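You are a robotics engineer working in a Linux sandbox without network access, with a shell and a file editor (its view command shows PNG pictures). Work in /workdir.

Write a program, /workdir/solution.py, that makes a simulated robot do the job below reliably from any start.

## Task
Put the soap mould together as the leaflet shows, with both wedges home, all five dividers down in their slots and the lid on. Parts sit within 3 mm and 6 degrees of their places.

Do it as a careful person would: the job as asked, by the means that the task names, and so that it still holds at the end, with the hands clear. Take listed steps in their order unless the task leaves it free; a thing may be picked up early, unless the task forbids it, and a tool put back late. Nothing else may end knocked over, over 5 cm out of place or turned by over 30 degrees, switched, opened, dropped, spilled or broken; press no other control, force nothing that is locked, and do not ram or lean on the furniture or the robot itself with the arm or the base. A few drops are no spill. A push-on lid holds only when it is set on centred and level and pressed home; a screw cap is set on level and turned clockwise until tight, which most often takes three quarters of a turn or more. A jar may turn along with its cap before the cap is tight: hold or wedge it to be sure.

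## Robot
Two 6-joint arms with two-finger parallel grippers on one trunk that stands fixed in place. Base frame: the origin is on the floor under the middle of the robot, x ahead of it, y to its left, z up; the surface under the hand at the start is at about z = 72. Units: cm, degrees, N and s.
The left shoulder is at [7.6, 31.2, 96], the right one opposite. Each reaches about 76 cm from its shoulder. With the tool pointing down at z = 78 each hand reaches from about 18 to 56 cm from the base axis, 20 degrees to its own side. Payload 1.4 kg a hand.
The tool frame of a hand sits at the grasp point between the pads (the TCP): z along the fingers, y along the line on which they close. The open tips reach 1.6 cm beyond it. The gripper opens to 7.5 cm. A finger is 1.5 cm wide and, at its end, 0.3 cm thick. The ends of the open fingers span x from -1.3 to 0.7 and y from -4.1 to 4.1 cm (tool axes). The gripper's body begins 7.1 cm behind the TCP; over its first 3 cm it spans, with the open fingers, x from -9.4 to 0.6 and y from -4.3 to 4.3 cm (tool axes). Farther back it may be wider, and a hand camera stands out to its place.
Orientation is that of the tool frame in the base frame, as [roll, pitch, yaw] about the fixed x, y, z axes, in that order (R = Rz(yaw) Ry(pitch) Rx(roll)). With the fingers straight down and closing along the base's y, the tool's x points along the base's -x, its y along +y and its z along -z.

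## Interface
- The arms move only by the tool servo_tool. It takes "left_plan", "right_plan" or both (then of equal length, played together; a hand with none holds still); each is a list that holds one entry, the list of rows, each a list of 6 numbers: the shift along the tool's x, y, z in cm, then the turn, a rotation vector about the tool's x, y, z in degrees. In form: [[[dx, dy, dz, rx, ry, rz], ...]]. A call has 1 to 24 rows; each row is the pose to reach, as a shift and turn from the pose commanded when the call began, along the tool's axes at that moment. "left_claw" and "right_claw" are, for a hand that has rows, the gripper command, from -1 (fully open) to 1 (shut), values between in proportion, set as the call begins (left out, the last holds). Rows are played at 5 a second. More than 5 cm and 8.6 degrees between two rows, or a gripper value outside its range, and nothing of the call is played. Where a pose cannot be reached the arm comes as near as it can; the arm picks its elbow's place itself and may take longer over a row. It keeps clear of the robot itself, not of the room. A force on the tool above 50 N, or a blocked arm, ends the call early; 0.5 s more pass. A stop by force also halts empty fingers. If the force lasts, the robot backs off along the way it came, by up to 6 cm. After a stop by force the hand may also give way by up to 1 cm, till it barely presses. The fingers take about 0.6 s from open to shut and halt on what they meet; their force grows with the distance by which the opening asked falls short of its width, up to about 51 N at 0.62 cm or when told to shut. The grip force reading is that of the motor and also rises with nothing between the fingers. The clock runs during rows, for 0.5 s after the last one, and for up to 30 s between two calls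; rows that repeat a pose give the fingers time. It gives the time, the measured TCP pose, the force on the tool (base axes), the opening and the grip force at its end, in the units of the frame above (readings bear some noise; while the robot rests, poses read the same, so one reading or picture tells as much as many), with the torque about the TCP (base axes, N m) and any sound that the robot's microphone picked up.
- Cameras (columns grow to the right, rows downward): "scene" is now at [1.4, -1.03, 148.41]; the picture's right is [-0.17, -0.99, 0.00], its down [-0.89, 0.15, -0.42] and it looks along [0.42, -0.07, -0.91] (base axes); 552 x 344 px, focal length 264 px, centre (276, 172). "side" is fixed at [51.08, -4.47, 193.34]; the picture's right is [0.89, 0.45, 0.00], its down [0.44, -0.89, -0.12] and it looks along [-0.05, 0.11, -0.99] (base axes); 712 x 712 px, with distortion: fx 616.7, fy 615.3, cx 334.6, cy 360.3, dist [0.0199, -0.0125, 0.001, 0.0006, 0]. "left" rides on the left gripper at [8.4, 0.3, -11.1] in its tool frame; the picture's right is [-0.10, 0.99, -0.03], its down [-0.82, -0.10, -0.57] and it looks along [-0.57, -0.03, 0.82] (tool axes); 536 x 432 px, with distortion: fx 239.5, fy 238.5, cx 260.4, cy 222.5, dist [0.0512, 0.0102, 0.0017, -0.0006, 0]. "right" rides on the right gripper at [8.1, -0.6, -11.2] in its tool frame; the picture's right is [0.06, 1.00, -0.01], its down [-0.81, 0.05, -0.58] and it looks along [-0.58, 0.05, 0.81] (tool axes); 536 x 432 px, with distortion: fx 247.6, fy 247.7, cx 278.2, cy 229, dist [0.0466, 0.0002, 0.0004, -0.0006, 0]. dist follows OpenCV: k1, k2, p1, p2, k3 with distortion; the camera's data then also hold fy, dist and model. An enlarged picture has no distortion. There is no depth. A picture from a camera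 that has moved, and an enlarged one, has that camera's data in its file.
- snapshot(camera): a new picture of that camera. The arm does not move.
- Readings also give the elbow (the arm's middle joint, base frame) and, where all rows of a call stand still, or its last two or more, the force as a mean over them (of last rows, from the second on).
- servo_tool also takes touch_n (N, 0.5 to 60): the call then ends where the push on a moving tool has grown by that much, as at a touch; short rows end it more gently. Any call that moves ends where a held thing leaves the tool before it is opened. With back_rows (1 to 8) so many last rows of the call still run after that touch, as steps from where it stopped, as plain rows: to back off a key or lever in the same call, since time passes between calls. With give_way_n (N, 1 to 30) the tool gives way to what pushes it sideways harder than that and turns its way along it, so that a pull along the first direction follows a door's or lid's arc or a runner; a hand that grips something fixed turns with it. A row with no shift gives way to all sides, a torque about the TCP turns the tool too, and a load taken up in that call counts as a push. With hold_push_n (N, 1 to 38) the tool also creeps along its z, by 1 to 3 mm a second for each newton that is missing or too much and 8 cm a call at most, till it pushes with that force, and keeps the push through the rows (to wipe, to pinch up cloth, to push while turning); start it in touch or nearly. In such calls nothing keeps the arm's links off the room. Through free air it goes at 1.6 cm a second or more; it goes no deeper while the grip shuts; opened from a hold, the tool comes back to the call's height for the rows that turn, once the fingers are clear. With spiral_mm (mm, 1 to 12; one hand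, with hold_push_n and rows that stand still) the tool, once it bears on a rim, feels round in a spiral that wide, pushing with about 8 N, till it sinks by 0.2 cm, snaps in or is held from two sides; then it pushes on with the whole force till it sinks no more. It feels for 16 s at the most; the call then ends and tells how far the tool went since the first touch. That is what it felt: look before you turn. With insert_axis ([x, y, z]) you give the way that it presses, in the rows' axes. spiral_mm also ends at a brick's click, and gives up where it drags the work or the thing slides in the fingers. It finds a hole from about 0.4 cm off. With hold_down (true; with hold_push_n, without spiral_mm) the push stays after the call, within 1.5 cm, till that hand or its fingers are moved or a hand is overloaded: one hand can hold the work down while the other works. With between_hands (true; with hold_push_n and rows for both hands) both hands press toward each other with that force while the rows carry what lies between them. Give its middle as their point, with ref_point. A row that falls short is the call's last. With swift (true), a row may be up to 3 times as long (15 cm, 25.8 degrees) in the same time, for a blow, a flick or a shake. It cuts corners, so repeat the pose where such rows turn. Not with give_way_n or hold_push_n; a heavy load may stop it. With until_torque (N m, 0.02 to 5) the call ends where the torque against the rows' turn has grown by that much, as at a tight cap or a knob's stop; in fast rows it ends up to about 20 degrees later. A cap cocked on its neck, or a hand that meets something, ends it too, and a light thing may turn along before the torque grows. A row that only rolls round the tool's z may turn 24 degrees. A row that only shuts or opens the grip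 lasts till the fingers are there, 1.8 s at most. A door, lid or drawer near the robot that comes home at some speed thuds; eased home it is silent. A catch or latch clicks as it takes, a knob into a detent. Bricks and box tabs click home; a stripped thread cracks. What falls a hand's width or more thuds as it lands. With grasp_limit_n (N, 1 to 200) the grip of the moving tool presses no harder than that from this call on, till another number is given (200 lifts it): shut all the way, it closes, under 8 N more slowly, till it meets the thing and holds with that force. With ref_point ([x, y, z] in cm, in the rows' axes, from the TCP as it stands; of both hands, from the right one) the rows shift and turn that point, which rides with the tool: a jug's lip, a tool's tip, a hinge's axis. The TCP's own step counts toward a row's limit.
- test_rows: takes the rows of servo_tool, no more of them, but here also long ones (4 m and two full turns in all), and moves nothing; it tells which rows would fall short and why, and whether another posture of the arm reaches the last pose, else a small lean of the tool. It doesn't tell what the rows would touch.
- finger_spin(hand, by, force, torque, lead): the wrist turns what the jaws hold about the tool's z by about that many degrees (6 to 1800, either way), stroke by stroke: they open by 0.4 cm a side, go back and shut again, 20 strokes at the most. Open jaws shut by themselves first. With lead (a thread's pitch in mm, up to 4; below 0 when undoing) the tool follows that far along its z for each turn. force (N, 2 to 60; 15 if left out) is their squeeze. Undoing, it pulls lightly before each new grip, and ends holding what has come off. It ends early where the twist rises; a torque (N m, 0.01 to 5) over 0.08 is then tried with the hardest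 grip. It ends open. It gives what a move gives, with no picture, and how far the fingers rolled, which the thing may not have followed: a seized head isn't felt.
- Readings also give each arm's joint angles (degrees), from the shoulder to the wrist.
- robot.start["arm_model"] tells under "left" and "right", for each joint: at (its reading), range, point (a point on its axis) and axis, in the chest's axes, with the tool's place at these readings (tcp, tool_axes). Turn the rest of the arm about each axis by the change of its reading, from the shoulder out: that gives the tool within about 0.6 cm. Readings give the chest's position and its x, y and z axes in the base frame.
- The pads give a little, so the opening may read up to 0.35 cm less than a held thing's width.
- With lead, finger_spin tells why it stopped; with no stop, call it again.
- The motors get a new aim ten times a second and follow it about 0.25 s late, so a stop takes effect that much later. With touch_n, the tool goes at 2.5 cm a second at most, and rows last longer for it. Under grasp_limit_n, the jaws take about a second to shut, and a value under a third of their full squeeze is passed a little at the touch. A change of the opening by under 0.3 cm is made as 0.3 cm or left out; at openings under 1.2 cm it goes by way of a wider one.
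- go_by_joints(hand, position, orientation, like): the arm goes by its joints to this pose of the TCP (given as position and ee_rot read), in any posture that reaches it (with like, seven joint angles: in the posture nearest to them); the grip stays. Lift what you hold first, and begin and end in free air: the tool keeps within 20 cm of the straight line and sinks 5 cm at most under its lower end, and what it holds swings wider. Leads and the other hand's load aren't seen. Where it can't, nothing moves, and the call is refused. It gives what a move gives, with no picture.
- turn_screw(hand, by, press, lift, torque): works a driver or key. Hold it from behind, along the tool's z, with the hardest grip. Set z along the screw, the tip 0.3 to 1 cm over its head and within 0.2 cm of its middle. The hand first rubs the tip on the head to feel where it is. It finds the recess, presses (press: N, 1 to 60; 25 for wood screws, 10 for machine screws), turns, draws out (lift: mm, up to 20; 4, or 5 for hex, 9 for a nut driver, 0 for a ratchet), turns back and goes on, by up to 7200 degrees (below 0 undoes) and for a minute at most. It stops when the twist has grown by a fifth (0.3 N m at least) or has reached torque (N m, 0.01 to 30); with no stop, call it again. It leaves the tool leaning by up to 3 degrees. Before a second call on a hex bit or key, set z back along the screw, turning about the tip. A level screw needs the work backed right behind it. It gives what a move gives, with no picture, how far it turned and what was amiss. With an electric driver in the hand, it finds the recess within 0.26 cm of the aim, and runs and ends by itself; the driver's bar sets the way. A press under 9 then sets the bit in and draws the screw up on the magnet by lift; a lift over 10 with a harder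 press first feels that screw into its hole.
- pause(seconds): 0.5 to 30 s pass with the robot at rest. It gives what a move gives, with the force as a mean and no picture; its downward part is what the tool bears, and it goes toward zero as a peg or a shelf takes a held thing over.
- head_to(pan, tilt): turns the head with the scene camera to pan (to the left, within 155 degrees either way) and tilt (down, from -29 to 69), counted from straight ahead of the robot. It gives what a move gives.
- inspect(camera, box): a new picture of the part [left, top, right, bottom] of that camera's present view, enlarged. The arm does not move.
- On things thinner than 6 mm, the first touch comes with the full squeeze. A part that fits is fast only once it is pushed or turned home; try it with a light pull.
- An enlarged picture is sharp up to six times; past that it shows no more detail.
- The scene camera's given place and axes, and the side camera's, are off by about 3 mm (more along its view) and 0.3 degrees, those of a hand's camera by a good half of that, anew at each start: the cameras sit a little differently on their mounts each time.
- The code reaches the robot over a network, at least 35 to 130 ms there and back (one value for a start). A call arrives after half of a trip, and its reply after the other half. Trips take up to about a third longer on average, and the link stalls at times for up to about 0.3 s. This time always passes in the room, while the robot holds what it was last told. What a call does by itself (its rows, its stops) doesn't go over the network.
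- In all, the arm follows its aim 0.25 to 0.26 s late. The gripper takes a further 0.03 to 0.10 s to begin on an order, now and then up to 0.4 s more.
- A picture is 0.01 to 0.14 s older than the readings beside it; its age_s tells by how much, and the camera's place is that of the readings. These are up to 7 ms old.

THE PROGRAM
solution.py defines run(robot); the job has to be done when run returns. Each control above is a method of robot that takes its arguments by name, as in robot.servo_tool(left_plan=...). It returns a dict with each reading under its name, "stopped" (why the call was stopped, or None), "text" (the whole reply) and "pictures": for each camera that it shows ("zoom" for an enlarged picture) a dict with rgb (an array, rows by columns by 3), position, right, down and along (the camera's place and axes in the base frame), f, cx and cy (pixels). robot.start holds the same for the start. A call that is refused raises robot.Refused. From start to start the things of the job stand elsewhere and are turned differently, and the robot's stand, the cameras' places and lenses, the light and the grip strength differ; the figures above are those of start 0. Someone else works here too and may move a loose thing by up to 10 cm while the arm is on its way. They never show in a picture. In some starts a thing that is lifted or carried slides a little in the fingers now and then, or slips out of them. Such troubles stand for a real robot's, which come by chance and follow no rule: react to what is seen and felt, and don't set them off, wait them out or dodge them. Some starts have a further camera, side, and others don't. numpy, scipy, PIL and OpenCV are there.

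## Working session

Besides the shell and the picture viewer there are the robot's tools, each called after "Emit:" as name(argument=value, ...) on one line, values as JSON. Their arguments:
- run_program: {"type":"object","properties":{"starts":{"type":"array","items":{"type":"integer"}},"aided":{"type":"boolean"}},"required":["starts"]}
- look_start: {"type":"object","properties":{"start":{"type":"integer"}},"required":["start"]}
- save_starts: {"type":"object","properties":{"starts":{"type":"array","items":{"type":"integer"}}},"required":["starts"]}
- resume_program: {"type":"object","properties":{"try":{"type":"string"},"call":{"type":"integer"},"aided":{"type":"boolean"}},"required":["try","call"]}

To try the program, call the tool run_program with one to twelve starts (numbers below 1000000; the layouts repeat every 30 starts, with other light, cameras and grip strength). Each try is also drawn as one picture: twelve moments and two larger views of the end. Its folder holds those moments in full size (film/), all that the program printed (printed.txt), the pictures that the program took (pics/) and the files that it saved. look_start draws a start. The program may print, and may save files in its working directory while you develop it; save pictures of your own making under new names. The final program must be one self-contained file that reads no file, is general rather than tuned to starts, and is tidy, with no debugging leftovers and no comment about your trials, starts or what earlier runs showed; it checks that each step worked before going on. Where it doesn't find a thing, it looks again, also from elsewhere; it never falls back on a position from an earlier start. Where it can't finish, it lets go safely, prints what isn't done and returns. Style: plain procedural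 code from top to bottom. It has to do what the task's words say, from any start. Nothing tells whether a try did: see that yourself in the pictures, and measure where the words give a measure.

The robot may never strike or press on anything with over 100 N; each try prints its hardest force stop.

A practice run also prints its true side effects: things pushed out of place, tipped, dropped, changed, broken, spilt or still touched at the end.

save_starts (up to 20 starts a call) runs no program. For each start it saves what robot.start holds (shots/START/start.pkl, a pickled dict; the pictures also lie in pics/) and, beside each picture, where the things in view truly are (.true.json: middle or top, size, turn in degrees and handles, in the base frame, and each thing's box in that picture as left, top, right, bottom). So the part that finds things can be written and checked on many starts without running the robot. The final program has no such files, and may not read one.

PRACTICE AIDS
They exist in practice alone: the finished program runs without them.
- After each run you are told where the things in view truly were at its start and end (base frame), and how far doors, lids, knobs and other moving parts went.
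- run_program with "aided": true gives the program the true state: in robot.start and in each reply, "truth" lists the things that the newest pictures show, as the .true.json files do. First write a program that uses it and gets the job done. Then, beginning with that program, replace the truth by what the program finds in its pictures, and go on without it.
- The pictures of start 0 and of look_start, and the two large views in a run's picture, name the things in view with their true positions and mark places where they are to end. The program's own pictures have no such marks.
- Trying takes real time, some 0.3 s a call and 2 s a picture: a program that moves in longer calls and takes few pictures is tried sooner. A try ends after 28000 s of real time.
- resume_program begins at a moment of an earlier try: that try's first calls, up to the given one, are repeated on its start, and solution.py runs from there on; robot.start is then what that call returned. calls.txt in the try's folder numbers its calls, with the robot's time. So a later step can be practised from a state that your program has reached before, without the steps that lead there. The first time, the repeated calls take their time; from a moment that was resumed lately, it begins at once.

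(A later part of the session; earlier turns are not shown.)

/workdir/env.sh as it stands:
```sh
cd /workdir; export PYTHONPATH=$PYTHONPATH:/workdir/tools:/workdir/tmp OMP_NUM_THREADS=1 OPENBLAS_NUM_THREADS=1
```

```bash
. /workdir/env.sh; cd /workdir; cat src/p7_motion.py src/p8_survey.py
```

```text
# ---------------------------------------------------------------- room to move in

CELL = 0.2
MAP_CORNER, MAP_SIZE = np.array([-52.0, -34.0]), np.array([520, 300])
TALL_THINGS = 30


def cells(points):
    index = np.clip(((points[..., :2] - MAP_CORNER) / CELL + 0.5).astype(int), 0, MAP_SIZE - 1)
    return index[..., 0], index[..., 1]


def height_map(bodies):
    """Top heights over the table. The leaflet and other tall things stand beside and behind the board."""
    x, y = MAP_CORNER[:, None, None] + CELL * np.indices(MAP_SIZE)
    beyond = ((np.abs(x) > 45 * job.scale[0]) & (y > -32)) | (y > 22) | ((y > 13) & (x < -15))
    heights = np.where(beyond, TALL_THINGS, -1.1)
    for shape, frame in bodies:
        for corners, planes in zip(shape.pieces, shape.planes @ inv(frame)):
            i, j = cells(moved(frame, corners))
            window = np.s_[i.min():i.max() + 1, j.min():j.max() + 1]
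            rise = np.where(np.abs(planes[:, 2]) < 1e-4, 1e-4, planes[:, 2])
            slack = CELL / 2 * norm(planes[:, :2], axis=1) - planes[:, 3]
            z = (slack - x[window][..., None] * planes[:, 0] - y[window][..., None] * planes[:, 1]) / rise
            top, bottom = z[..., rise > 0].min(-1), z[..., rise < 0].max(-1)
            heights[window] = np.maximum(heights[window], np.where(top >= bottom, top, -9))
    return heights


def headroom(heights, points):
    return (points[..., 2] - heights[cells(points)]).min(-1)


def hand_points(opening):
    return np.vstack([moved(frame, np.vstack([shape.rim, shape.skin, *shape.pieces]))
                      for shape, frame in hand_bodies(np.eye(4), opening)])


def strain(joints):
    """A cost that grows toward the joints' limits and is endless at them."""
    margin = np.minimum(joints - JOINT_LOW, JOINT_HIGH - joints)
    return np.where(margin.min(-1) > 3, 4 * np.exp(-np.abs(margin) / [4, 4, 6, 4, 8, 4]).sum(-1), np.inf)


def near_body(arm, tools):
    """How far the hand stays from the robot's own deck and shoulder."""
    centres = np.array([(8.4, 0, -11.5), (-5, 4, -7.5), (-5, -4, -7.5), (-4.4, 0, -16.6), (0, 0, -2)])
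    x, y, z = np.moveaxis(moved(mould_frame(job.model) @ tools, centres), -1, 0)
    deck = np.hypot(np.maximum(x - 13, 0), np.maximum(z - 83.5, 0))
    shoulder = norm([x - arm.shoulder[0], y - arm.shoulder[1], np.maximum(z - 99.5, 0)], axis=0) - 1.6
    return (np.minimum(deck, shoulder) - [6.8, 10.5, 10.5, 9.8, 5.5]).min(-1)


def effort(arm, tools):
    """The strain, and costs for coming near the robot's body or where the other hand waits."""
    across = -arm.side * (mould_frame(job.model) @ tools)[..., 1, 3]
    gap = near_body(arm, tools)
    crowding = np.maximum(across, 0) / 4 + np.maximum(3 - gap, 0)
    return strain(joints_for(arm, tools)) + np.where((across < 15) & (gap > 0), crowding, np.inf)


# ---------------------------------------------------------------- moving

OPEN = 7.5


def read_pose(reply, name):
    turn = Rotation.from_euler("xyz", reply[name + "_ee_rot"], degrees=True).as_rotvec(degrees=True)
    return pose(reply[name + "_position"], turn)


def take_readings(reply):
    """Tells whether the hands still have what they held."""
    kept = True
    for arm in job.arms.values():
        arm.joints = inverse(arm, read_pose(reply, arm.name))
        arm.opening = reply[arm.name + "_opening"]
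        if arm.held:
            arm.held.pose = tool_now(arm) @ arm.hold
            if arm.opening < 0.1:
                arm.held, kept = None, False
    return kept


def other_arm(arm):
    return job.arms["left" if arm.name == "right" else "right"]


def play(arm, path, opening=None, **options):
    """Send the arm through a path of joint readings; tells whether it ran to the end.

    arm.sag is how far the command has to lead the readings.
    """
    path = np.vstack([arm.command, np.clip(np.array(path) + arm.sag, JOINT_LOW - 4 * np.eye(6)[2], JOINT_HIGH)])
    tools = forward(arm, path)
    steps = difference(tools[1:], tools[:-1])
    lengths = norm(steps[:, :3], axis=1) / 4.2, norm(steps[:, 3:], axis=1) / 7.8, np.abs(np.diff(path, axis=0)).max(1) / 12
    splits = 1 + np.max(lengths, 0).astype(int)
    path = np.vstack([np.linspace(a, b, n + 1)[1:] for a, b, n in zip(path, path[1:], splits)])
    if opening is not None:
        options[arm.name + "_claw"] = float(np.clip(1 - 2 * opening / OPEN, -1, 1))
    for chunk in np.array_split(path, 1 + (len(path) - 1) // 22):
        rows = difference(inv(forward(arm, arm.command)) @ forward(arm, chunk), np.eye(4))
        reply = job.robot.servo_tool(**{arm.name + "_plan": [rows.tolist()]}, **options)
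        kept, arm.command = take_readings(reply), chunk[-1]
        if reply["stopped"] or "out of reach" in reply["text"]:
            arm.command, arm.in_step, kept = arm.joints + (0 if reply["stopped"] else arm.sag), False, False
        if not kept:
            arm.aim = tool_now(arm)
            return False
    return True


def get_in_step(arm):
    """After a stop the commanded pose is known only roughly; in free air it can be set anew."""
    tool = forward(arm, arm.command)
    angles = Rotation.from_matrix(tool[:3, :3]).as_euler("xyz", degrees=True)
    try:
        take_readings(job.robot.go_by_joints(hand=arm.name, position=tool[:3, 3].tolist(), orientation=angles.tolist()))
    except job.robot.Refused:
        return
    arm.in_step = True


def paced(arm, corners, speed):
    """Rows along a polyline of joint readings, easing in and out; speed is in cm a row."""
    fine = np.vstack([np.linspace(a, b, 20) for a, b in zip(corners, corners[1:])])
    tools = forward(arm, fine)
    steps = difference(tools[1:], tools[:-1])
    rows = np.cumsum([0, *np.maximum(norm(steps[:, :3], axis=1) / speed, norm(steps[:, 3:], axis=1) / 7.5)])
    count = int(rows[-1]) + 3
    pace = np.minimum(np.minimum(np.arange(1, count + 1), np.arange(count, 0, -1)), 3)
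    marks = np.append(np.cumsum(pace) / pace.sum(), 1) * rows[-1]
    return np.column_stack([np.interp(marks, rows, joint) for joint in fine.T])


def load_points(arm, opening):
    """Points on the hand and on what it holds, in the tool frame."""
    load = [moved(arm.hold, job.shapes[arm.held.kind].rim[:150])] if arm.held else []
    return np.vstack([hand_points(opening)[::4]] + load)


def travel(arm, goal, opening=None):
    """Bring the tool to goal through the air, on a short path that stays above everything."""
    if not arm.in_step:
        get_in_step(arm)
    ends = np.array([arm.command - arm.sag, joints_for(arm, goal)])
    points = np.vstack([load_points(arm, arm.opening), hand_points(opening or arm.opening)[1::4]])
    other = other_arm(arm)
    heights = ndimage.maximum_filter(height_map(scenery(arm.held, other.held)), 17)
    other_hand = KDTree(moved(tool_now(other), load_points(other, other.opening)))
    mean = np.array([[0.8, 0.2], [0.2, 0.8]]) @ ends
    scatter = np.tile(np.abs(ends[1] - ends[0]) * 0.15 + [3, 8, 8, 5, 3, 0], (2, 1))
    share = np.linspace(0, 1, 8, endpoint=False)[:, None]
    for _ in range(4):
        vias = mean + scatter * job.rng.normal(size=(70, 2, 6))
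        vias[0] = mean
        corners = np.concatenate([np.tile(ends[0], (70, 1, 1)), np.clip(vias, JOINT_LOW + 4, JOINT_HIGH - 4),
                                  np.tile(ends[1], (70, 1, 1))], 1)
        paths = (corners[:, :-1, None] * (1 - share) + corners[:, 1:, None] * share).reshape(70, -1, 6)
        tools = tool_at(arm, np.concatenate([paths, corners[:, -1:]], 1))
        swept = moved(tools, points)
        apart = other_hand.query(swept[:, :, ::9], distance_upper_bound=9)[0].min(-1)
        gap = np.min([headroom(heights, swept), 2 + near_body(arm, tools), apart - 6], 0)
        steps = norm(np.diff(swept[:, :, ::20], axis=1), axis=-1).max(-1)
        close = np.maximum(3.0 - np.minimum(gap[:, 1:], gap[:, :-1]), 0)
        order = np.argsort((steps * (1 + 2 * close ** 2)).sum(1))
        mean, scatter = vias[order[0]], 0.6 * scatter
    arm.trim, arm.aim = np.eye(4), goal
    return play(arm, paced(arm, corners[order[0]], 4 if arm.held is None else 3), opening)


def line(start, end, speed):
    """Tool poses along a straight line, without the first."""
    step = difference(end, start)
    count = 1 + int(max(norm(step[:3]) / speed, norm(step[3:]) / (4 * speed)))
    return twist(np.arange(1, count + 1)[:, None] / count * step, start[:3, 3]) @ start


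def glide(arm, *goals, speed=1.0, opening=None, **options):
    """Move the tool along straight lines through the goals, as far as they are in reach; tells whether it got there."""
    tools = np.concatenate([line(a, b, speed) for a, b in zip((arm.aim, *goals), (*goals, goals[-1]))])
    path = joints_for(arm, inv(arm.trim) @ tools)
    reach = np.cumprod(((path > JOINT_LOW - 3) & (path < JOINT_HIGH + 3)).all(1)).sum()
    if reach == 0:
        return False
    arm.aim = tools[reach - 1]
    return play(arm, path[:reach], opening, **options) and reach == len(path)


def raised(frame, height):
    return pose(height * Z) @ frame


# ---------------------------------------------------------------- getting to know the workplace

def start_job(robot):
    job.robot, job.rng = robot, np.random.default_rng(0)
    job.model, job.fixes, job.parts, job.arms, job.board_colour = np.zeros(len(MODEL_SPREAD)), [], [], {}, {}
    job.head, job.head_trim = given_pose(robot.start["pictures"]["scene"]), np.eye(4)
    make_shapes()
    for name, side, first in (("left", 1, 11), ("right", -1, 29)):
        mount = inv(read_pose(robot.start, name)) @ given_pose(robot.start["pictures"][name])
        job.arms[name] = Record(name=name, side=side, shoulder=np.array([6.0, 30 * side, 96]), terms=slice(first, first + 18),
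                                given_mount=mount, mount=mount, trim=np.eye(4), sag=np.zeros(6), held=None, in_step=True, setbacks=[])
    take_readings(robot.start)
    height = 11 + min(robot.start[name + "_position"][2] for name in job.arms)
    for arm in job.arms.values():
        arm.command = arm.joints
        above = forward(arm, arm.joints) @ turned(Y, -20)
        above[2, 3] = height
        aside = pose((28, 50 * arm.side, height)) @ turned(Z, 42 * arm.side) @ turned(Y, 150)
        play(arm, paced(arm, [arm.joints, inverse(arm, above), inverse(arm, aside)], 4), OPEN)


def aimed_tools(arm, eyes, target, pitch, roll):
    """Tool poses with the camera at the eyes and the target pitch degrees above the picture's middle."""
    along = unit(target - eyes)
    axis = np.cross(Z, along)
    cameras = pose(eyes, unit(axis) * np.degrees(np.arccos(along[..., 2:]))) @ turned(Z, roll) @ turned(X, -pitch)
    return cameras @ inv(arm.mount)


def park_joints(arm):
    """High up at the robot's side, where the hand doesn't hide the board and its camera sees the mould."""
    eyes = moved(inv(mould_frame(job.model)), job.rng.uniform((12, 34, 0), (40, 62, 0), (6000, 3)) * [1, arm.side, 1])
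    eyes[:, 2] = job.rng.uniform(34, 48, len(eyes))
    tools = aimed_tools(arm, eyes, 3 * Z, 24, job.rng.uniform(0, 360, len(eyes)))
    joints = joints_for(arm, tools)
    points = moved(tools, hand_points(OPEN)[::12])
    head = camera_now("scene")[:3, 3]
    shadow = head + (points - head) * head[2] / (head[2] - points[..., 2:])
    hides = np.minimum(42 - np.abs(shadow[..., 0]), shadow[..., 1] + 22).max(1)
    low = TALL_THINGS + 2 - points[..., 2].min(1)
    inward = 30 - (arm.side * moved(mould_frame(job.model), points)[..., 1]).min(1)
    cost = effort(arm, tools) + np.abs(joints[:, 5]) / 100 + norm(eyes, axis=1) / 20 + np.maximum([hides / 3, 2 * low, inward], 0).sum(0)
    return joints[np.argmin(cost)]


def park(arm):
    if np.abs(arm.park - arm.joints).max() > 6:
        travel(arm, tool_at(arm, arm.park))


def park_both():
    for arm in job.arms.values():
        park(arm)


def viewpoint(arm, target, direction, distance, clearance):
    """A tool pose that shows target from about that direction."""
    count = 3000
    directions = unit(unit(np.array(direction, float)) + 0.3 * job.rng.normal(size=(count, 3)))
    eyes = target + directions * distance * job.rng.uniform(1, 1.25, (count, 1))
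    tools = aimed_tools(arm, eyes, target, 21, job.rng.uniform(0, 360, count))
    joints = joints_for(arm, tools)
    points = moved(tools, hand_points(OPEN)[::5])
    gap = headroom(ndimage.maximum_filter(height_map(scenery()), 31), points)
    gap = np.minimum(gap - 3, points[..., 2].min(1) - clearance)
    cost = effort(arm, tools) + 5 * norm(directions - unit(np.array(direction, float)), axis=1) + 3 * np.maximum(-gap, 0)
    return tools[np.argmin(cost + np.abs(joints - arm.joints).max(1) / 100)]


def find_board():
    """Look for the dark base on the pale board with the head's camera."""
    base = grid(np.linspace(-10, 10, 7), np.linspace(-6.5, 6.5, 5), [2.5])
    pale = np.vstack([grid(np.linspace(-12, 12, 7), (-11, -15, -19), [0]), grid((-14, 14.5), np.linspace(-8, 8, 5), [0]),
                      grid(np.linspace(-10, 10, 5), [12], [0])])
    pattern = np.append(-np.ones(len(base)), np.ones(len(pale)))
    trials = grid(np.arange(30, 80, 1.5), np.arange(-42, 42, 1.5), np.arange(62, 88, 6), np.arange(-130, -49, 5))
    for pan, tilt in ((0, 58), (25, 58), (-25, 58), (0, 45)):
        take_readings(job.robot.head_to(pan=pan, tilt=tilt))
        job.model[:4] = 0
        view = photograph("scene")
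        light = cv2.GaussianBlur(view.image[..., 1], (0, 0), 1.2)
        match = []
        for chunk in np.array_split(trials, 30):
            values = lookup(light, project(view, moved(mould_frame(chunk), np.vstack([base, pale]))))
            match.extend(values @ (pattern - pattern.mean()) / (values.std(1) + 0.15))
        match = np.array(match)
        for _ in range(3):
            job.model[:4] = best = trials[match.argmax()]
            match[norm(trials[:, :2] - best[:2], axis=1) < 8] = -np.inf
            close = photograph("scene", -5 * Y, 26)
            if close is None:
                continue
            for _ in range(3):
                close.pose = camera_now("scene")
                fit = align([close], scenery(), [], 0 * Z, np.array([1.2, 2, 3]), np.array([0.3, 0.3, 2.5]), 0.03)
                found = mould_frame(job.model) @ fit.motion
                job.model[:4] = *found[:3, 3], np.degrees(np.arctan2(found[1, 0], found[0, 0]))
            close.pose = camera_now("scene")
            if locate(close, 0 * Z, 0.4, 0.3):
                learn_from(close, 0 * Z)
                return True
    return False


def survey():
    """Calibrate both arms and the shapes' scale on views from several sides; gives those views."""
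    views = []
    for arm in job.arms.values():
        s = -arm.side
        wishes = (((0, -2, 2), (0.3 * s, -0.6, 1)), ((0, -2, 2), (0.8 * s, -0.3, 1)), ((4 * s, -9, 1), (-0.4 * s, -0.5, 1)),
                  ((21 * s, -9, 2), (-0.5 * s, -0.2, 1)), ((23 * s, 0, 2), (0, -0.5, 1)), ((23 * s, -10, 2), (0.25 * s, -0.3, 1)))
        error = 3.0
        for target, direction in np.array(wishes, float):
            travel(arm, viewpoint(arm, target, direction, 28, 13))
            view = photograph(arm.name, target, 17)
            if view is None:
                continue
            views.append(view)
            if locate(view, target, 0.7 * error, error) and view.share > 0.52:
                learn_from(view, target)
                error = 1.0
                fit = align([view], scenery(), [], target, 0.5, 0.5, 0.04 if abs(target[0]) < 10 and len(views) < 3 else 1e-6)
                rescale(views, fit.taller)
        arm.park = park_joints(arm)
        park(arm)
    of_mould = [view for view in views if abs(view.target[0]) < 10 and view.share > 0.52]
    rescale(views, np.median([0] + [align([v], scenery(), [], v.target, 0.5, 0.5, 0.02).taller for v in of_mould]))
    views += [photograph("scene", np.array([x, -4.0, 2]), 16) for x in (0, -24, 24)]
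    views += [photograph(name, -4 * Y, 20) for name in job.arms]
    return [view for view in views if view is not None]


def forget(part):
    job.parts = [other for other in job.parts if other is not part]


def missing(kind):
    return COUNTS[kind] - sum(part.kind == kind for part in job.parts)


def find_parts(views):
    """Parts that are found help to locate the views, and better views to find the parts."""
    for _ in range(2):
        for view in views:
            view.pose = camera_at(view.camera, view.reading, job.model)
        located = [view for view in views if locate(view, view.target, 0.7, 0.7) and view.share > 0.5]
        job.fixes = []
        for view in located:
            learn_from(view, view.target)
        rescale(views, 0)
        job.head_trim = np.eye(4)
        for part in job.parts:
            fit = refit(part, located, 0.15, 1.5)
            part.pose, part.quality = fit.pose, fit.quality
            if fit.quality < 0.65:
                forget(part)
        for kind, (x, y, radius) in STORES.items():
            for _ in range(missing(kind)):
                hunt(kind, located, job.scale * (x, y, 2), radius)
```

```bash
. /workdir/env.sh; cd /workdir; cat src/p5_vision.py src/p6_parts.py
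```

```text
# ---------------------------------------------------------------- pictures and edges

def given_pose(picture):
    axes = np.column_stack([picture["right"], picture["down"], picture["along"]])
    return pose(picture["position"], Rotation.from_matrix(axes).as_rotvec(degrees=True))


def project(view, points):
    local = (points - view.pose[:3, 3]) @ view.pose[:3, :3]
    return local[..., :2] / np.maximum(local[..., 2:], 1e-3) * view.f + view.centre


def in_frame(view, pixels, border=4):
    return ((pixels > border) & (pixels < view.size - 1 - border)).all(-1)


def lookup(image, pixels):
    """Interpolated values at an (n, m, 2) array of pixels."""
    chunks = np.array_split(pixels.astype(np.float32), 1 + len(pixels) // 30000)
    return np.concatenate([cv2.remap(image, c, None, cv2.INTER_LINEAR, borderMode=cv2.BORDER_REPLICATE) for c in chunks])


def camera_now(camera):
    if camera == "scene":
        return job.head_trim @ camera_at(camera, job.head, job.model)
    arm = job.arms[camera]
    return arm.trim @ camera_at(camera, arm.joints, job.model)


def photograph(camera, target=None, radius=None):
    """An undistorted view that is filled by a ball around target; None if that is out of sight."""
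    lens = job.robot.start["pictures"][camera]
    size = np.array(lens["rgb"].shape[1::-1])
    view = Record(camera=camera, target=target, pose=camera_now(camera), size=size,
                  f=lens["f"], centre=np.array([lens["cx"], lens["cy"]]))
    middle = half = size / 2
    if target is not None:
        middle = project(view, target)
        if not in_frame(view, middle):
            return None
        depth = (target - view.pose[:3, 3]) @ view.pose[:3, 2]
        half = size / 2 * np.clip(2 * view.f * radius / depth / size[1], 1 / 6, 1)
        middle = np.clip(middle, half, size - half)
    picture = job.robot.inspect(camera=camera, box=[*map(float, middle - half), *map(float, middle + half)])["pictures"]["zoom"]
    view.f, view.centre = picture["f"], np.array([picture["cx"], picture["cy"]]) - 0.5
    view.size = np.array(picture["rgb"].shape[1::-1])
    view.image = np.log(cv2.GaussianBlur(picture["rgb"].astype(np.float32), (0, 0), 0.8) + 20)
    if camera == "scene":
        view.reading = job.head = given_pose(picture)
    else:
        arm = job.arms[camera]
        view.reading = arm.joints = inverse(arm, given_pose(picture) @ inv(arm.given_mount))
    view.pose = camera_now(camera)
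    view.robot = [(shape, inv(view.pose) @ frame) for shape, frame in robot_bodies()]
    view.tints = {}
    return view


def robot_bodies():
    bodies = []
    for arm in job.arms.values():
        bodies += hand_bodies(tool_now(arm), arm.opening)
        bodies += [(shape, inv(mould_frame(job.model)) @ frame) for shape, frame in zip(job.links, link_frames(arm, arm.joints))]
    return bodies


def in_sight(view, points, bodies):
    """Indices of the points that are in the picture and hidden neither by the bodies nor by the robot."""
    kept = np.flatnonzero(in_frame(view, project(view, points)))
    screens = [(shape, view.pose @ frame, 0.1) for shape, frame in view.robot] + [(*b, -0.004) for b in bodies]
    for shape, frame, margin in screens:
        back = inv(frame)
        local, eye = moved(back, points[kept]), (back @ view.pose)[:3, 3]
        centres = np.array([piece.mean(0) for piece in shape.pieces])
        radii = np.array([norm(piece - piece.mean(0), axis=1).max() for piece in shape.pieces]) + 0.2
        along = unit(local - eye) @ (centres - eye).T
        at_eye = shape.planes @ np.append(eye, 1) - margin
        ray, piece = np.nonzero((((centres - eye) ** 2).sum(1) - along ** 2 < radii ** 2) & (at_eye.max(1) > 1.5))
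        planes = shape.planes[piece]
        start = np.einsum("nfk,nk->nf", planes[..., :3], local[ray]) + planes[..., 3] - margin
        slope = at_eye[piece] - start
        cut = -start / np.where(np.abs(slope) < 1e-9, 1e-9, slope)
        enter, leave = np.where(slope < 0, cut, 0).max(1, initial=0), np.where(slope >= 0, cut, 1).min(1, initial=1)
        kept = np.delete(kept, ray[enter < leave])
    return kept


def outline(view, bodies, others, most=900):
    """Points on the edges of the bodies that should show in the view, with the edges' directions."""
    points, runs = [], []
    for shape, frame in bodies:
        ray = unit((inv(frame) @ view.pose)[:3, 3] - shape.rim)
        sharp = (shape.flanks[:, 0] * shape.flanks[:, 1]).sum(1) < 0.85
        contour = (shape.flanks * ray[:, None]).sum(2).prod(1) < 0
        shown = (sharp | contour) & (np.abs((unit(shape.runs) * ray).sum(1)) < 0.97)
        points.append(moved(frame, shape.rim[shown]))
        runs.append(unit(shape.runs[shown]) @ frame[:3, :3].T)
    points, runs = np.vstack(points), np.vstack(runs)
    kept = job.rng.permutation(in_sight(view, points, bodies + others))[:most]
    return points[kept], runs[kept]


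def cross_sections(view, points, runs, centre, spread, least):
    """Edge strength along a line across each edge point, and how a step of the pose shifts the point on it."""
    pixels = project(view, points)
    along = unit(project(view, points + 0.01 * runs) - pixels)
    across = along[:, ::-1] * [-1, 1]
    nudges = [X, Y, Z] + [np.cross(np.radians(axis), points - centre) for axis in (X, Y, Z)] + [points * Z]
    slope = np.stack([((project(view, points + 1e-3 * n) - pixels) * across).sum(1) * 1e3 for n in nudges], 1) * spread
    reach = int(np.clip(3 * np.percentile(norm(slope, axis=1), 70), least, 48))
    line = pixels[:, None] + np.arange(-reach - 1, reach + 2)[:, None] * across[:, None]
    logs = sum(lookup(view.image, line + k * along[:, None]) for k in (-2.25, -0.75, 0.75, 2.25)) / 4
    depth = (points - view.pose[:3, 3]) @ view.pose[:3, 2]
    return Record(slope=slope, reach=reach, noise=np.hypot(0.5, 0.015 * view.f / depth),
                  contrast=norm(logs[:, 2:] - logs[:, :-2], axis=2),
                  step=norm(np.exp(logs[:, 2:]) - np.exp(logs[:, :-2]), axis=2))


def coarse_step(sections):
    """A cross-entropy search for the step, in units of the spread, that puts most points on edges."""
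    mean, root = np.zeros(7), 1.3 * np.eye(7)
    for fineness in (9, 12, 16, 22, 30, 45):
        trials = mean + job.rng.normal(size=(1200, 7)) @ root.T
        score, count = 0, 0
        for s in sections:
            strength, width = np.minimum(s.contrast[:400] / 0.25, 1), max(s.reach / fineness, 0.6)
            ridges = ndimage.gaussian_filter1d(strength, width) - 0.8 * ndimage.gaussian_filter1d(strength, 3 * width)
            ridges[:, [0, -1]] = 0
            index = np.clip(trials @ s.slope[:400].T + s.reach + 0.5, 0, 2 * s.reach).astype(int)
            score = score + ridges[np.arange(len(ridges)), index].sum(1)
            count += len(ridges)
        best = trials[np.argsort(0.001 * (trials ** 2).sum(1) - score / count)[:40]]
        mean, root = best.mean(0), np.linalg.cholesky(1.2 * np.cov(best.T))
    return best[:8].mean(0)


def fine_step(sections, offset):
    """Least squares on the nearest edges. Gives the step and, for each view, which points found an edge."""
    step = np.zeros(7)
    for window in (3.5, 3, 2.5, 2, 2):
        matrix, vector, found = np.eye(7), -offset - step, []
        for s in sections:
            before, at, after = s.step[:, :-2], s.step[:, 1:-1], s.step[:, 2:]
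            peak = (at >= before) & (at > after)
            place = np.arange(1 - s.reach, s.reach) + peak * (before - after) / np.minimum(2 * (before - 2 * at + after), -1e-6)
            miss = (place - (s.slope @ step)[:, None]) / s.noise[:, None]
            trust = peak * np.clip((s.contrast[:, 1:-1] - 0.03) / 0.17, 0, 1) * np.exp(-0.5 * (miss / window) ** 2)
            miss, trust = miss[np.arange(len(miss)), trust.argmax(1)], trust.max(1)
            slope = s.slope / s.noise[:, None]
            matrix += 0.3 * (slope.T * trust) @ slope
            vector += 0.3 * (slope.T * trust) @ miss
            found.append((trust > 0.1) & (np.abs(miss) < 1.7))
        step += np.linalg.solve(matrix, vector)
    return step, found, np.sqrt(np.diag(inv(matrix)))


def align(views, bodies, others, centre, shift, turn, taller=1e-6):
    """The motion that lays the bodies' edges on the edges in the views.

    shift, turn and taller tell how far off the bodies may be. share is the part of the edge
    points that then lie on an edge, and doubt what remains open about shift and turn.
    """
    spread = np.concatenate([shift * np.ones(3), turn * np.ones(3), [taller]])
    total = np.zeros(7)
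    seen = []
    for width in (1, 0.3, 0, 0):
        motion = twist(total * spread, centre)
        if width:
            placed = [(shape, motion @ frame) for shape, frame in bodies]
            seen = [(view, *outline(view, placed, others), motion) for view in views]
        sections = [cross_sections(view, moved(motion @ inv(then), points) * (1 + total[6] * spread[6] * Z), runs,
                                   centre, spread * (width or 1e-3), 6)
                    for view, points, runs, then in seen if len(points) > 5]
        if not sections:
            return Record(motion=np.eye(4), share=0.0, shares=[], count=0, taller=0.0, doubt=spread[:6])
        if width:
            total += width * coarse_step(sections)
        else:
            for s in sections:
                s.slope *= 1e3
            step, found, doubt = fine_step(sections, total)
            total += step
    return Record(motion=twist(total * spread, centre), share=np.concatenate(found).mean(), shares=[f.mean() for f in found],
                  count=sum(map(len, found)), taller=total[6] * spread[6], doubt=(doubt * spread)[:6])


def locate(view, target, shift, turn, *left_out):
    """Correct the view's pose on the scenery; tells whether that worked."""
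    loose = [body(part) for part in left_out if part is not None]
    expected, best = view.pose, None
    for attempt in range(12 if shift > 1 else 3):
        view.pose = twist(min(attempt, 1) * np.repeat([shift, turn], 3) * job.rng.normal(size=6), target) @ expected
        fit = align([view], scenery(*left_out), loose, target, shift, turn)
        if best is None or fit.share > best.share:
            best, found = fit, inv(fit.motion) @ view.pose
        if best.share > 0.65:
            break
    view.share, view.count, view.doubt = best.share, best.count, best.doubt
    good = best.share > 0.42 and best.count > 40
    view.pose = found if good else expected
    return good


def learn_from(view, target):
    """Calibrate with a located view, and keep what calibration doesn't explain as the camera's trim."""
    depth = norm(target - view.pose[:3, 3])
    repeats = [fix for fix in job.fixes if fix.camera == view.camera and np.abs(fix.reading - view.reading).max() < 3]
    if not repeats and view.doubt[3:].max() < 0.2:
        job.fixes.append(Record(camera=view.camera, reading=view.reading, pose=view.pose, depth=depth))
        calibrate()
    trim = view.pose @ inv(camera_at(view.camera, view.reading, job.model))
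    if view.camera == "scene":
        job.head_trim = trim
    else:
        job.arms[view.camera].trim = trim


# ---------------------------------------------------------------- finding parts

COUNTS = {"side": 2, "lid": 1, "end board": 2, "wedge": 2, "divider": 5}
# The middle and the radius of the area of the board that is searched first.
STORES = {"side": (-26.6, 1.4, 5), "lid": (27, 6, 13), "end board": (-29, -12, 8), "wedge": (-10, -11, 20), "divider": (25, -13, 15)}
# Log odds of pale wood, dark, brown wood, white and red, from log R/G, log G/B and log G against the board's.
COLOUR_SLOPES = np.array([(0, 0, 0), (50, -68, -3), (83, -4, 9), (0, -49, 0.5), (115, -35, 10)])
COLOUR_LEVELS = np.array([0, -7.5, -5, -4, -14.5])
LEAST_QUALITY = {"side": 0.48, "lid": 0.55, "end board": 0.52, "divider": 0.42, "wedge": 0.58}
COLOURS = {"side": 2, "lid": 2, "end board": 2, "divider": 3, "wedge": 4}


def tint(view, kind):
    """For each pixel, how likely it has the colour of this kind of part."""
    if not view.tints:
        skin = job.shapes["board"].skin
        skin = skin[(np.abs(skin[:, 2]) < 0.01) & ((skin[:, 0] < 14) | (skin[:, 1] < -10))]
        skin = skin[in_sight(view, skin, scenery())]
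        if len(skin) > 30:
            job.board_colour[view.camera] = np.median(lookup(view.image, project(view, skin)[:, None]), axis=(0, 1))
        board = job.board_colour.get(view.camera, np.median(view.image[::8, ::8], axis=(0, 1)))
        slopes = COLOUR_SLOPES @ [(1, -1, 0), (0, 1, -1), (0, 1, 0)]
        odds = np.tensordot(slopes.astype(np.float32), view.image, (1, 2))
        odds += (COLOUR_LEVELS - slopes @ board)[:, None, None]
        odds = np.exp(odds - odds.max(0))
        view.tints = dict(enumerate(odds / odds.sum(0)))
    return view.tints[COLOURS[kind]]


def rests(kind):
    """The poses in which a part can lie on a level top, with its origin above the top's."""
    corners = np.vstack(job.shapes[kind].pieces)
    turns = {"lid": [(0, 0, 0)],
             "side": [(0, 0, 0), (90, 0, 0), (-90, 0, 0)],
             "wedge": [(0, 0, 0), (0, 90, 0), (0, -90, 0), (-90, 0, 0), (57, 0, 0), (180, 0, 0)]}
    frames = pose(turn=turns.get(kind, [(0, 0, 0), (90, 0, 0)]))
    frames[:, 2, 3] = -moved(frames, corners)[..., 2].min(1)
    return frames


def nearness(view, bodies):
    """For each pixel, one over the depth at which it meets the bodies."""
    result = np.zeros(view.size[::-1], np.float32)
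    for shape, frame in bodies:
        for corners, planes in zip(shape.pieces, shape.planes @ inv(frame) @ view.pose):
            corners, planes = moved(frame, corners), np.unique(planes, axis=0)
            pixels = np.clip(project(view, corners), 0, view.size).astype(int)
            (left, top), (right, bottom) = pixels.min(0), pixels.max(0)
            if planes[:, 3].max() > 1.5 and left < right and top < bottom:
                a, b, c = np.float32(-planes[:, :3] / planes[:, 3:]).T[..., None, None]
                y, x = np.ogrid[top:bottom, left:right]
                near = a * np.float32((x - view.centre[0]) / view.f) + (b * np.float32((y - view.centre[1]) / view.f) + c)
                front, back = near[planes[:, 3] > 0].min(0), near[planes[:, 3] < 0].max(0)
                result[top:bottom, left:right] = np.maximum(result[top:bottom, left:right], front * (front > back))
    return result


def clues(view, kind, *left_out):
    """What known things don't explain: the part's colour, and the distance to edges of each of twelve directions."""
    known = scenery(*left_out)
    hand = cv2.dilate(nearness(view, [(shape, view.pose @ frame) for shape, frame in view.robot]), np.ones((9, 9)))
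    shapes = [id(job.shapes[other]) for other in COLOURS if COLOURS[other] == COLOURS[kind]]
    alike = nearness(view, [(shape, frame) for shape, frame in known if id(shape) in shapes])
    near = np.maximum(nearness(view, known), hand)
    dx, dy = cv2.Sobel(view.image, -1, 1, 0), cv2.Sobel(view.image, -1, 0, 1)
    edges = cv2.Canny((500 * dx).astype(np.int16), (500 * dy).astype(np.int16), 90, 180, L2gradient=True)
    points, runs = outline(view, known, [], None)
    dashes = project(view, np.stack([points - 0.3 * runs, points + 0.3 * runs], 1))
    cv2.polylines(edges, np.rint(dashes).astype(np.int32), False, 0, 2)
    angle = np.degrees(np.arctan2(-2 * (dx * dy).sum(2), (dy * dy - dx * dx).sum(2))) / 2
    distance = []
    for middle in np.arange(7.5, 180, 15):
        far = np.ones_like(edges)
        far[edges > 0] = np.abs((angle[edges > 0] - middle + 90) % 180 - 90) > 16
        distance.append(cv2.distanceTransform(far, cv2.DIST_L2, 3).clip(0, 250).astype(np.uint8))
    return Record(view=view, colour=np.minimum(tint(view, kind), np.where(alike > 0.99 * near, np.float32(0.3), 1)), near=near,
                  distance=np.array(distance), scale=view.f / norm(view.target - view.pose[:3, 3]))


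def rough_match(clue, shape, frames, blur):
    """For each pose, sums and counts of: colour on the faces, a fall of colour across the contour, edges on edges."""
    view, n = clue.view, 72
    lens = np.array([(view.f, 0, view.centre[0], 0), (0, view.f, view.centre[1], 0), (0, 0, 1, 0)]) @ inv(view.pose)
    matrix = (lens @ frames).astype(np.float32).transpose(1, 0, 2)
    x, y, depth = matrix[..., :3] @ np.float32(np.vstack([shape.rim[:n], shape.skin[:24]])).T + matrix[..., 3:]
    x, y = x / np.maximum(depth, 1), y / np.maximum(depth, 1)
    near, colour, fall_x, fall_y = cv2.remap(clue.maps, x, y, cv2.INTER_NEAREST, borderValue=9).transpose(2, 0, 1)
    clear = (near * (depth - 0.4) < 1) & (depth > 1)
    x, y, flanks = x[:, :n], y[:, :n], shape.flanks[:n].transpose(1, 0, 2)
    dx, dy, dz = matrix[..., :3] @ np.float32(np.cross(*flanks)).T
    angle = np.arctan2(dy - y * dz, dx - x * dz)
    eye = np.einsum("nij,ni->nj", frames[:, :3, :3], view.pose[:3, 3] - frames[:, :3, 3])
    a, b = (np.float32(eye @ flank.T > (flank * shape.rim[:n]).sum(1)) for flank in flanks)
    contour = (a - b) * clear[:, :n]
    edge = np.abs(contour) + a * b * clear[:, :n] * (flanks.prod(0).sum(1) < 0.85)
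    distance = clue.distance[(angle * (12 / np.pi) + 12).astype(int) % 12,
                             y.clip(0, view.size[1] - 1).astype(int), x.clip(0, view.size[0] - 1).astype(int)]
    terms = (colour[:, n:] * clear[:, n:], contour * (fall_y[:, :n] * np.cos(angle) - fall_x[:, :n] * np.sin(angle)),
             edge * np.maximum(1 - distance / np.float32(1.5 + 1.5 * blur * clue.scale), 0), clear[:, n:], np.abs(contour), edge)
    return np.array([term.sum(1) for term in terms])


def likely_poses(kind, evidence, centre, radius, upright):
    """Random poses, mostly of rest, that lie where all views show the part's colour."""
    count, rng, lying, shape = 80000, job.rng, rests(kind), job.shapes[kind]
    reach = radius + norm(shape.rim, axis=1).max()
    low, high = np.maximum((-52, -32, -1), centre - reach), np.minimum((52, 26, 11), centre + reach)
    spots = low + 0.5 * np.moveaxis(np.indices(np.maximum(2 * (high - low), 1).astype(int)), 0, -1)
    votes, seen = 0, 0
    for clue in evidence:
        flat = spots.reshape(len(spots), -1, 3)
        maps = np.dstack([clue.near, cv2.dilate(clue.colour, np.ones((5, 5)))])
        near, colour = cv2.remap(maps, np.float32(project(clue.view, flat)), None, cv2.INTER_NEAREST, borderValue=9).transpose(2, 0, 1)
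        clear = np.abs(near * ((flat - clue.view.pose[:3, 3]) @ clue.view.pose[:3, 2] - 0.4)) < 1
        votes, seen = votes + colour * clear, seen + clear
    volume = ((votes + 0.1) / (seen + 0.5)).reshape(spots.shape[:3]) * (height_map([])[cells(spots)] < 0)
    weight = (volume ** 3 * (norm((spots - centre)[..., :2], axis=-1) < radius)).ravel() + 1e-9
    middles = spots.reshape(-1, 3)[rng.choice(len(weight), count, p=weight / weight.sum())] + rng.normal(0, 0.3, (count, 3))
    frames = turned(Z, rng.uniform(0, 360, count)) @ lying[rng.integers(0, 1 if upright else len(lying), count)]
    frames[:, :2, 3] = middles[:, :2]
    if not upright:
        frames[1::3, 2, 3] = middles[1::3, 2]
        frames[::3] = pose(middles[::3], Rotation.random(len(middles[::3]), rng).as_rotvec(degrees=True))
    probes = moved(frames, shape.skin[:20] * 0.95)
    inner = ndimage.map_coordinates(volume, (2 * (probes - low)).T, order=0).mean(0)
    return frames[np.argsort(-inner - rng.uniform(0, 0.4 * inner.max(), count))[:8000]]


def rough_search(shape, evidence, frames, level):
    """A few distinct poses that fit the views, bred from the given ones."""
    radius = norm(shape.rim, axis=1).mean()
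    for blur, keep, rounds in ((0.5, 120, 5), (0.25, 40, 6), (0.1, 10, 7)):
        showing = [in_frame(clue.view, project(clue.view, frames[:, :3, 3])).mean() for clue in evidence]
        active = [clue for clue, share in zip(evidence, showing) if share >= 0.1 * max(showing)]
        for clue in active:
            soft = cv2.GaussianBlur(clue.colour, (0, 0), blur * clue.scale) * np.float32(-2.5 * blur * clue.scale)
            clue.maps = np.dstack([clue.near, clue.colour, *np.gradient(soft)[::-1]])
        trials = frames[:, None]
        for done in range(rounds + 1):
            sums = sum(rough_match(clue, shape, trials.reshape(-1, 4, 4), blur) for clue in active)
            score = ([0.5, 1, 1] @ (sums[:3] / (sums[3:] + 15))).reshape(trials.shape[:2])
            frames = trials[np.arange(len(trials)), score.argmax(1)][np.argsort(-score.max(1))]
            if not done:
                frames = distinct(frames, shape, keep, 2 * blur)
            steps = job.rng.normal(size=(len(frames), 8 + 400 // keep, 6)) * np.repeat([blur, np.degrees(blur / radius)], 3)
            steps[:, ::1 if level else 2] *= [1, 1, 0, 0, 0, 1]
            steps[:, 0] = 0
            trials = twist(steps, frames[:, None, :3, 3]) @ frames[:, None]
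    return distinct(frames, shape, 3, 0.5)


def distinct(frames, shape, count, apart):
    """The first so many poses that differ from each other."""
    marks = moved(frames[:20 * count], shape.rim[:8])
    kept, free = [], np.ones(len(marks), bool)
    while free.any() and len(kept) < count:
        kept.append(free.argmax())
        free &= norm(marks - marks[kept[-1]], axis=-1).max(1) > apart
    return frames[kept]


def overlap(part, others, depth=0.12):
    """The share of the part that lies inside other bodies."""
    shape = job.shapes[part.kind]
    points = moved(part.pose, shape.skin[:150] - depth * shape.facing[:150])
    return np.any([inside(other.planes, moved(inv(frame), points)) for other, frame in others], 0).mean()


def refit(part, views, shift, turn, start=None):
    """The part as the views show it, starting from its pose or from start, with a quality from about 0 to 1."""
    others = scenery(part)
    part = Record(kind=part.kind, pose=part.pose if start is None else start)
    views = [view for view in views if in_frame(view, project(view, moved(part.pose, job.shapes[part.kind].rim[:20]))).any()]
    fit = align(views, [body(part)], others, part.pose[:3, 3], shift, turn)
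    fit.kind, fit.pose = part.kind, fit.motion @ part.pose
    skin = moved(fit.pose, job.shapes[part.kind].skin[:120])
    colours = [np.zeros(1)]
    for view in views:
        shown = in_sight(view, skin, others + [body(fit)])
        colours.append(lookup(tint(view, part.kind), project(view, skin)[:, None])[shown, 0])
    fit.colour = np.concatenate(colours).mean()
    fit.quality = fit.share * min(1, 0.3 + fit.colour * 1.4) - overlap(fit, others)
    return fit


def hunt(kind, views, centre, radius):
    """Look for one more part of this kind within radius of centre; adds it to job.parts."""
    around = centre + grid(span(radius / 2), span(radius / 2), [0])
    evidence = [clues(view, kind) for view in views if in_frame(view, project(view, around)).any()]
    if not evidence:
        return None
    fits = []
    for upright in (True, False):
        frames = likely_poses(kind, evidence, centre, radius, upright)
        frames = rough_search(job.shapes[kind], evidence, frames, upright and kind != "lid")
        fits += [refit(Record(kind=kind, pose=frame), views, 0.15, 2) for frame in frames]
        best = max(fits, key=lambda fit: fit.quality)
        for angle in {"side": [180], "wedge": [90, 180, 270]}.get(kind, []):
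            fits.append(refit(Record(kind=kind, pose=best.pose @ turned(Z, angle)), views, 0.15, 2))
        best = max(fits, key=lambda fit: fit.quality)
        if best.quality > (0.75 if kind == "wedge" else 0.5):
            break
    if best.quality < LEAST_QUALITY[kind]:
        return None
    job.parts.append(Record(kind=kind, pose=best.pose, quality=best.quality, place=None))
    return job.parts[-1]
```

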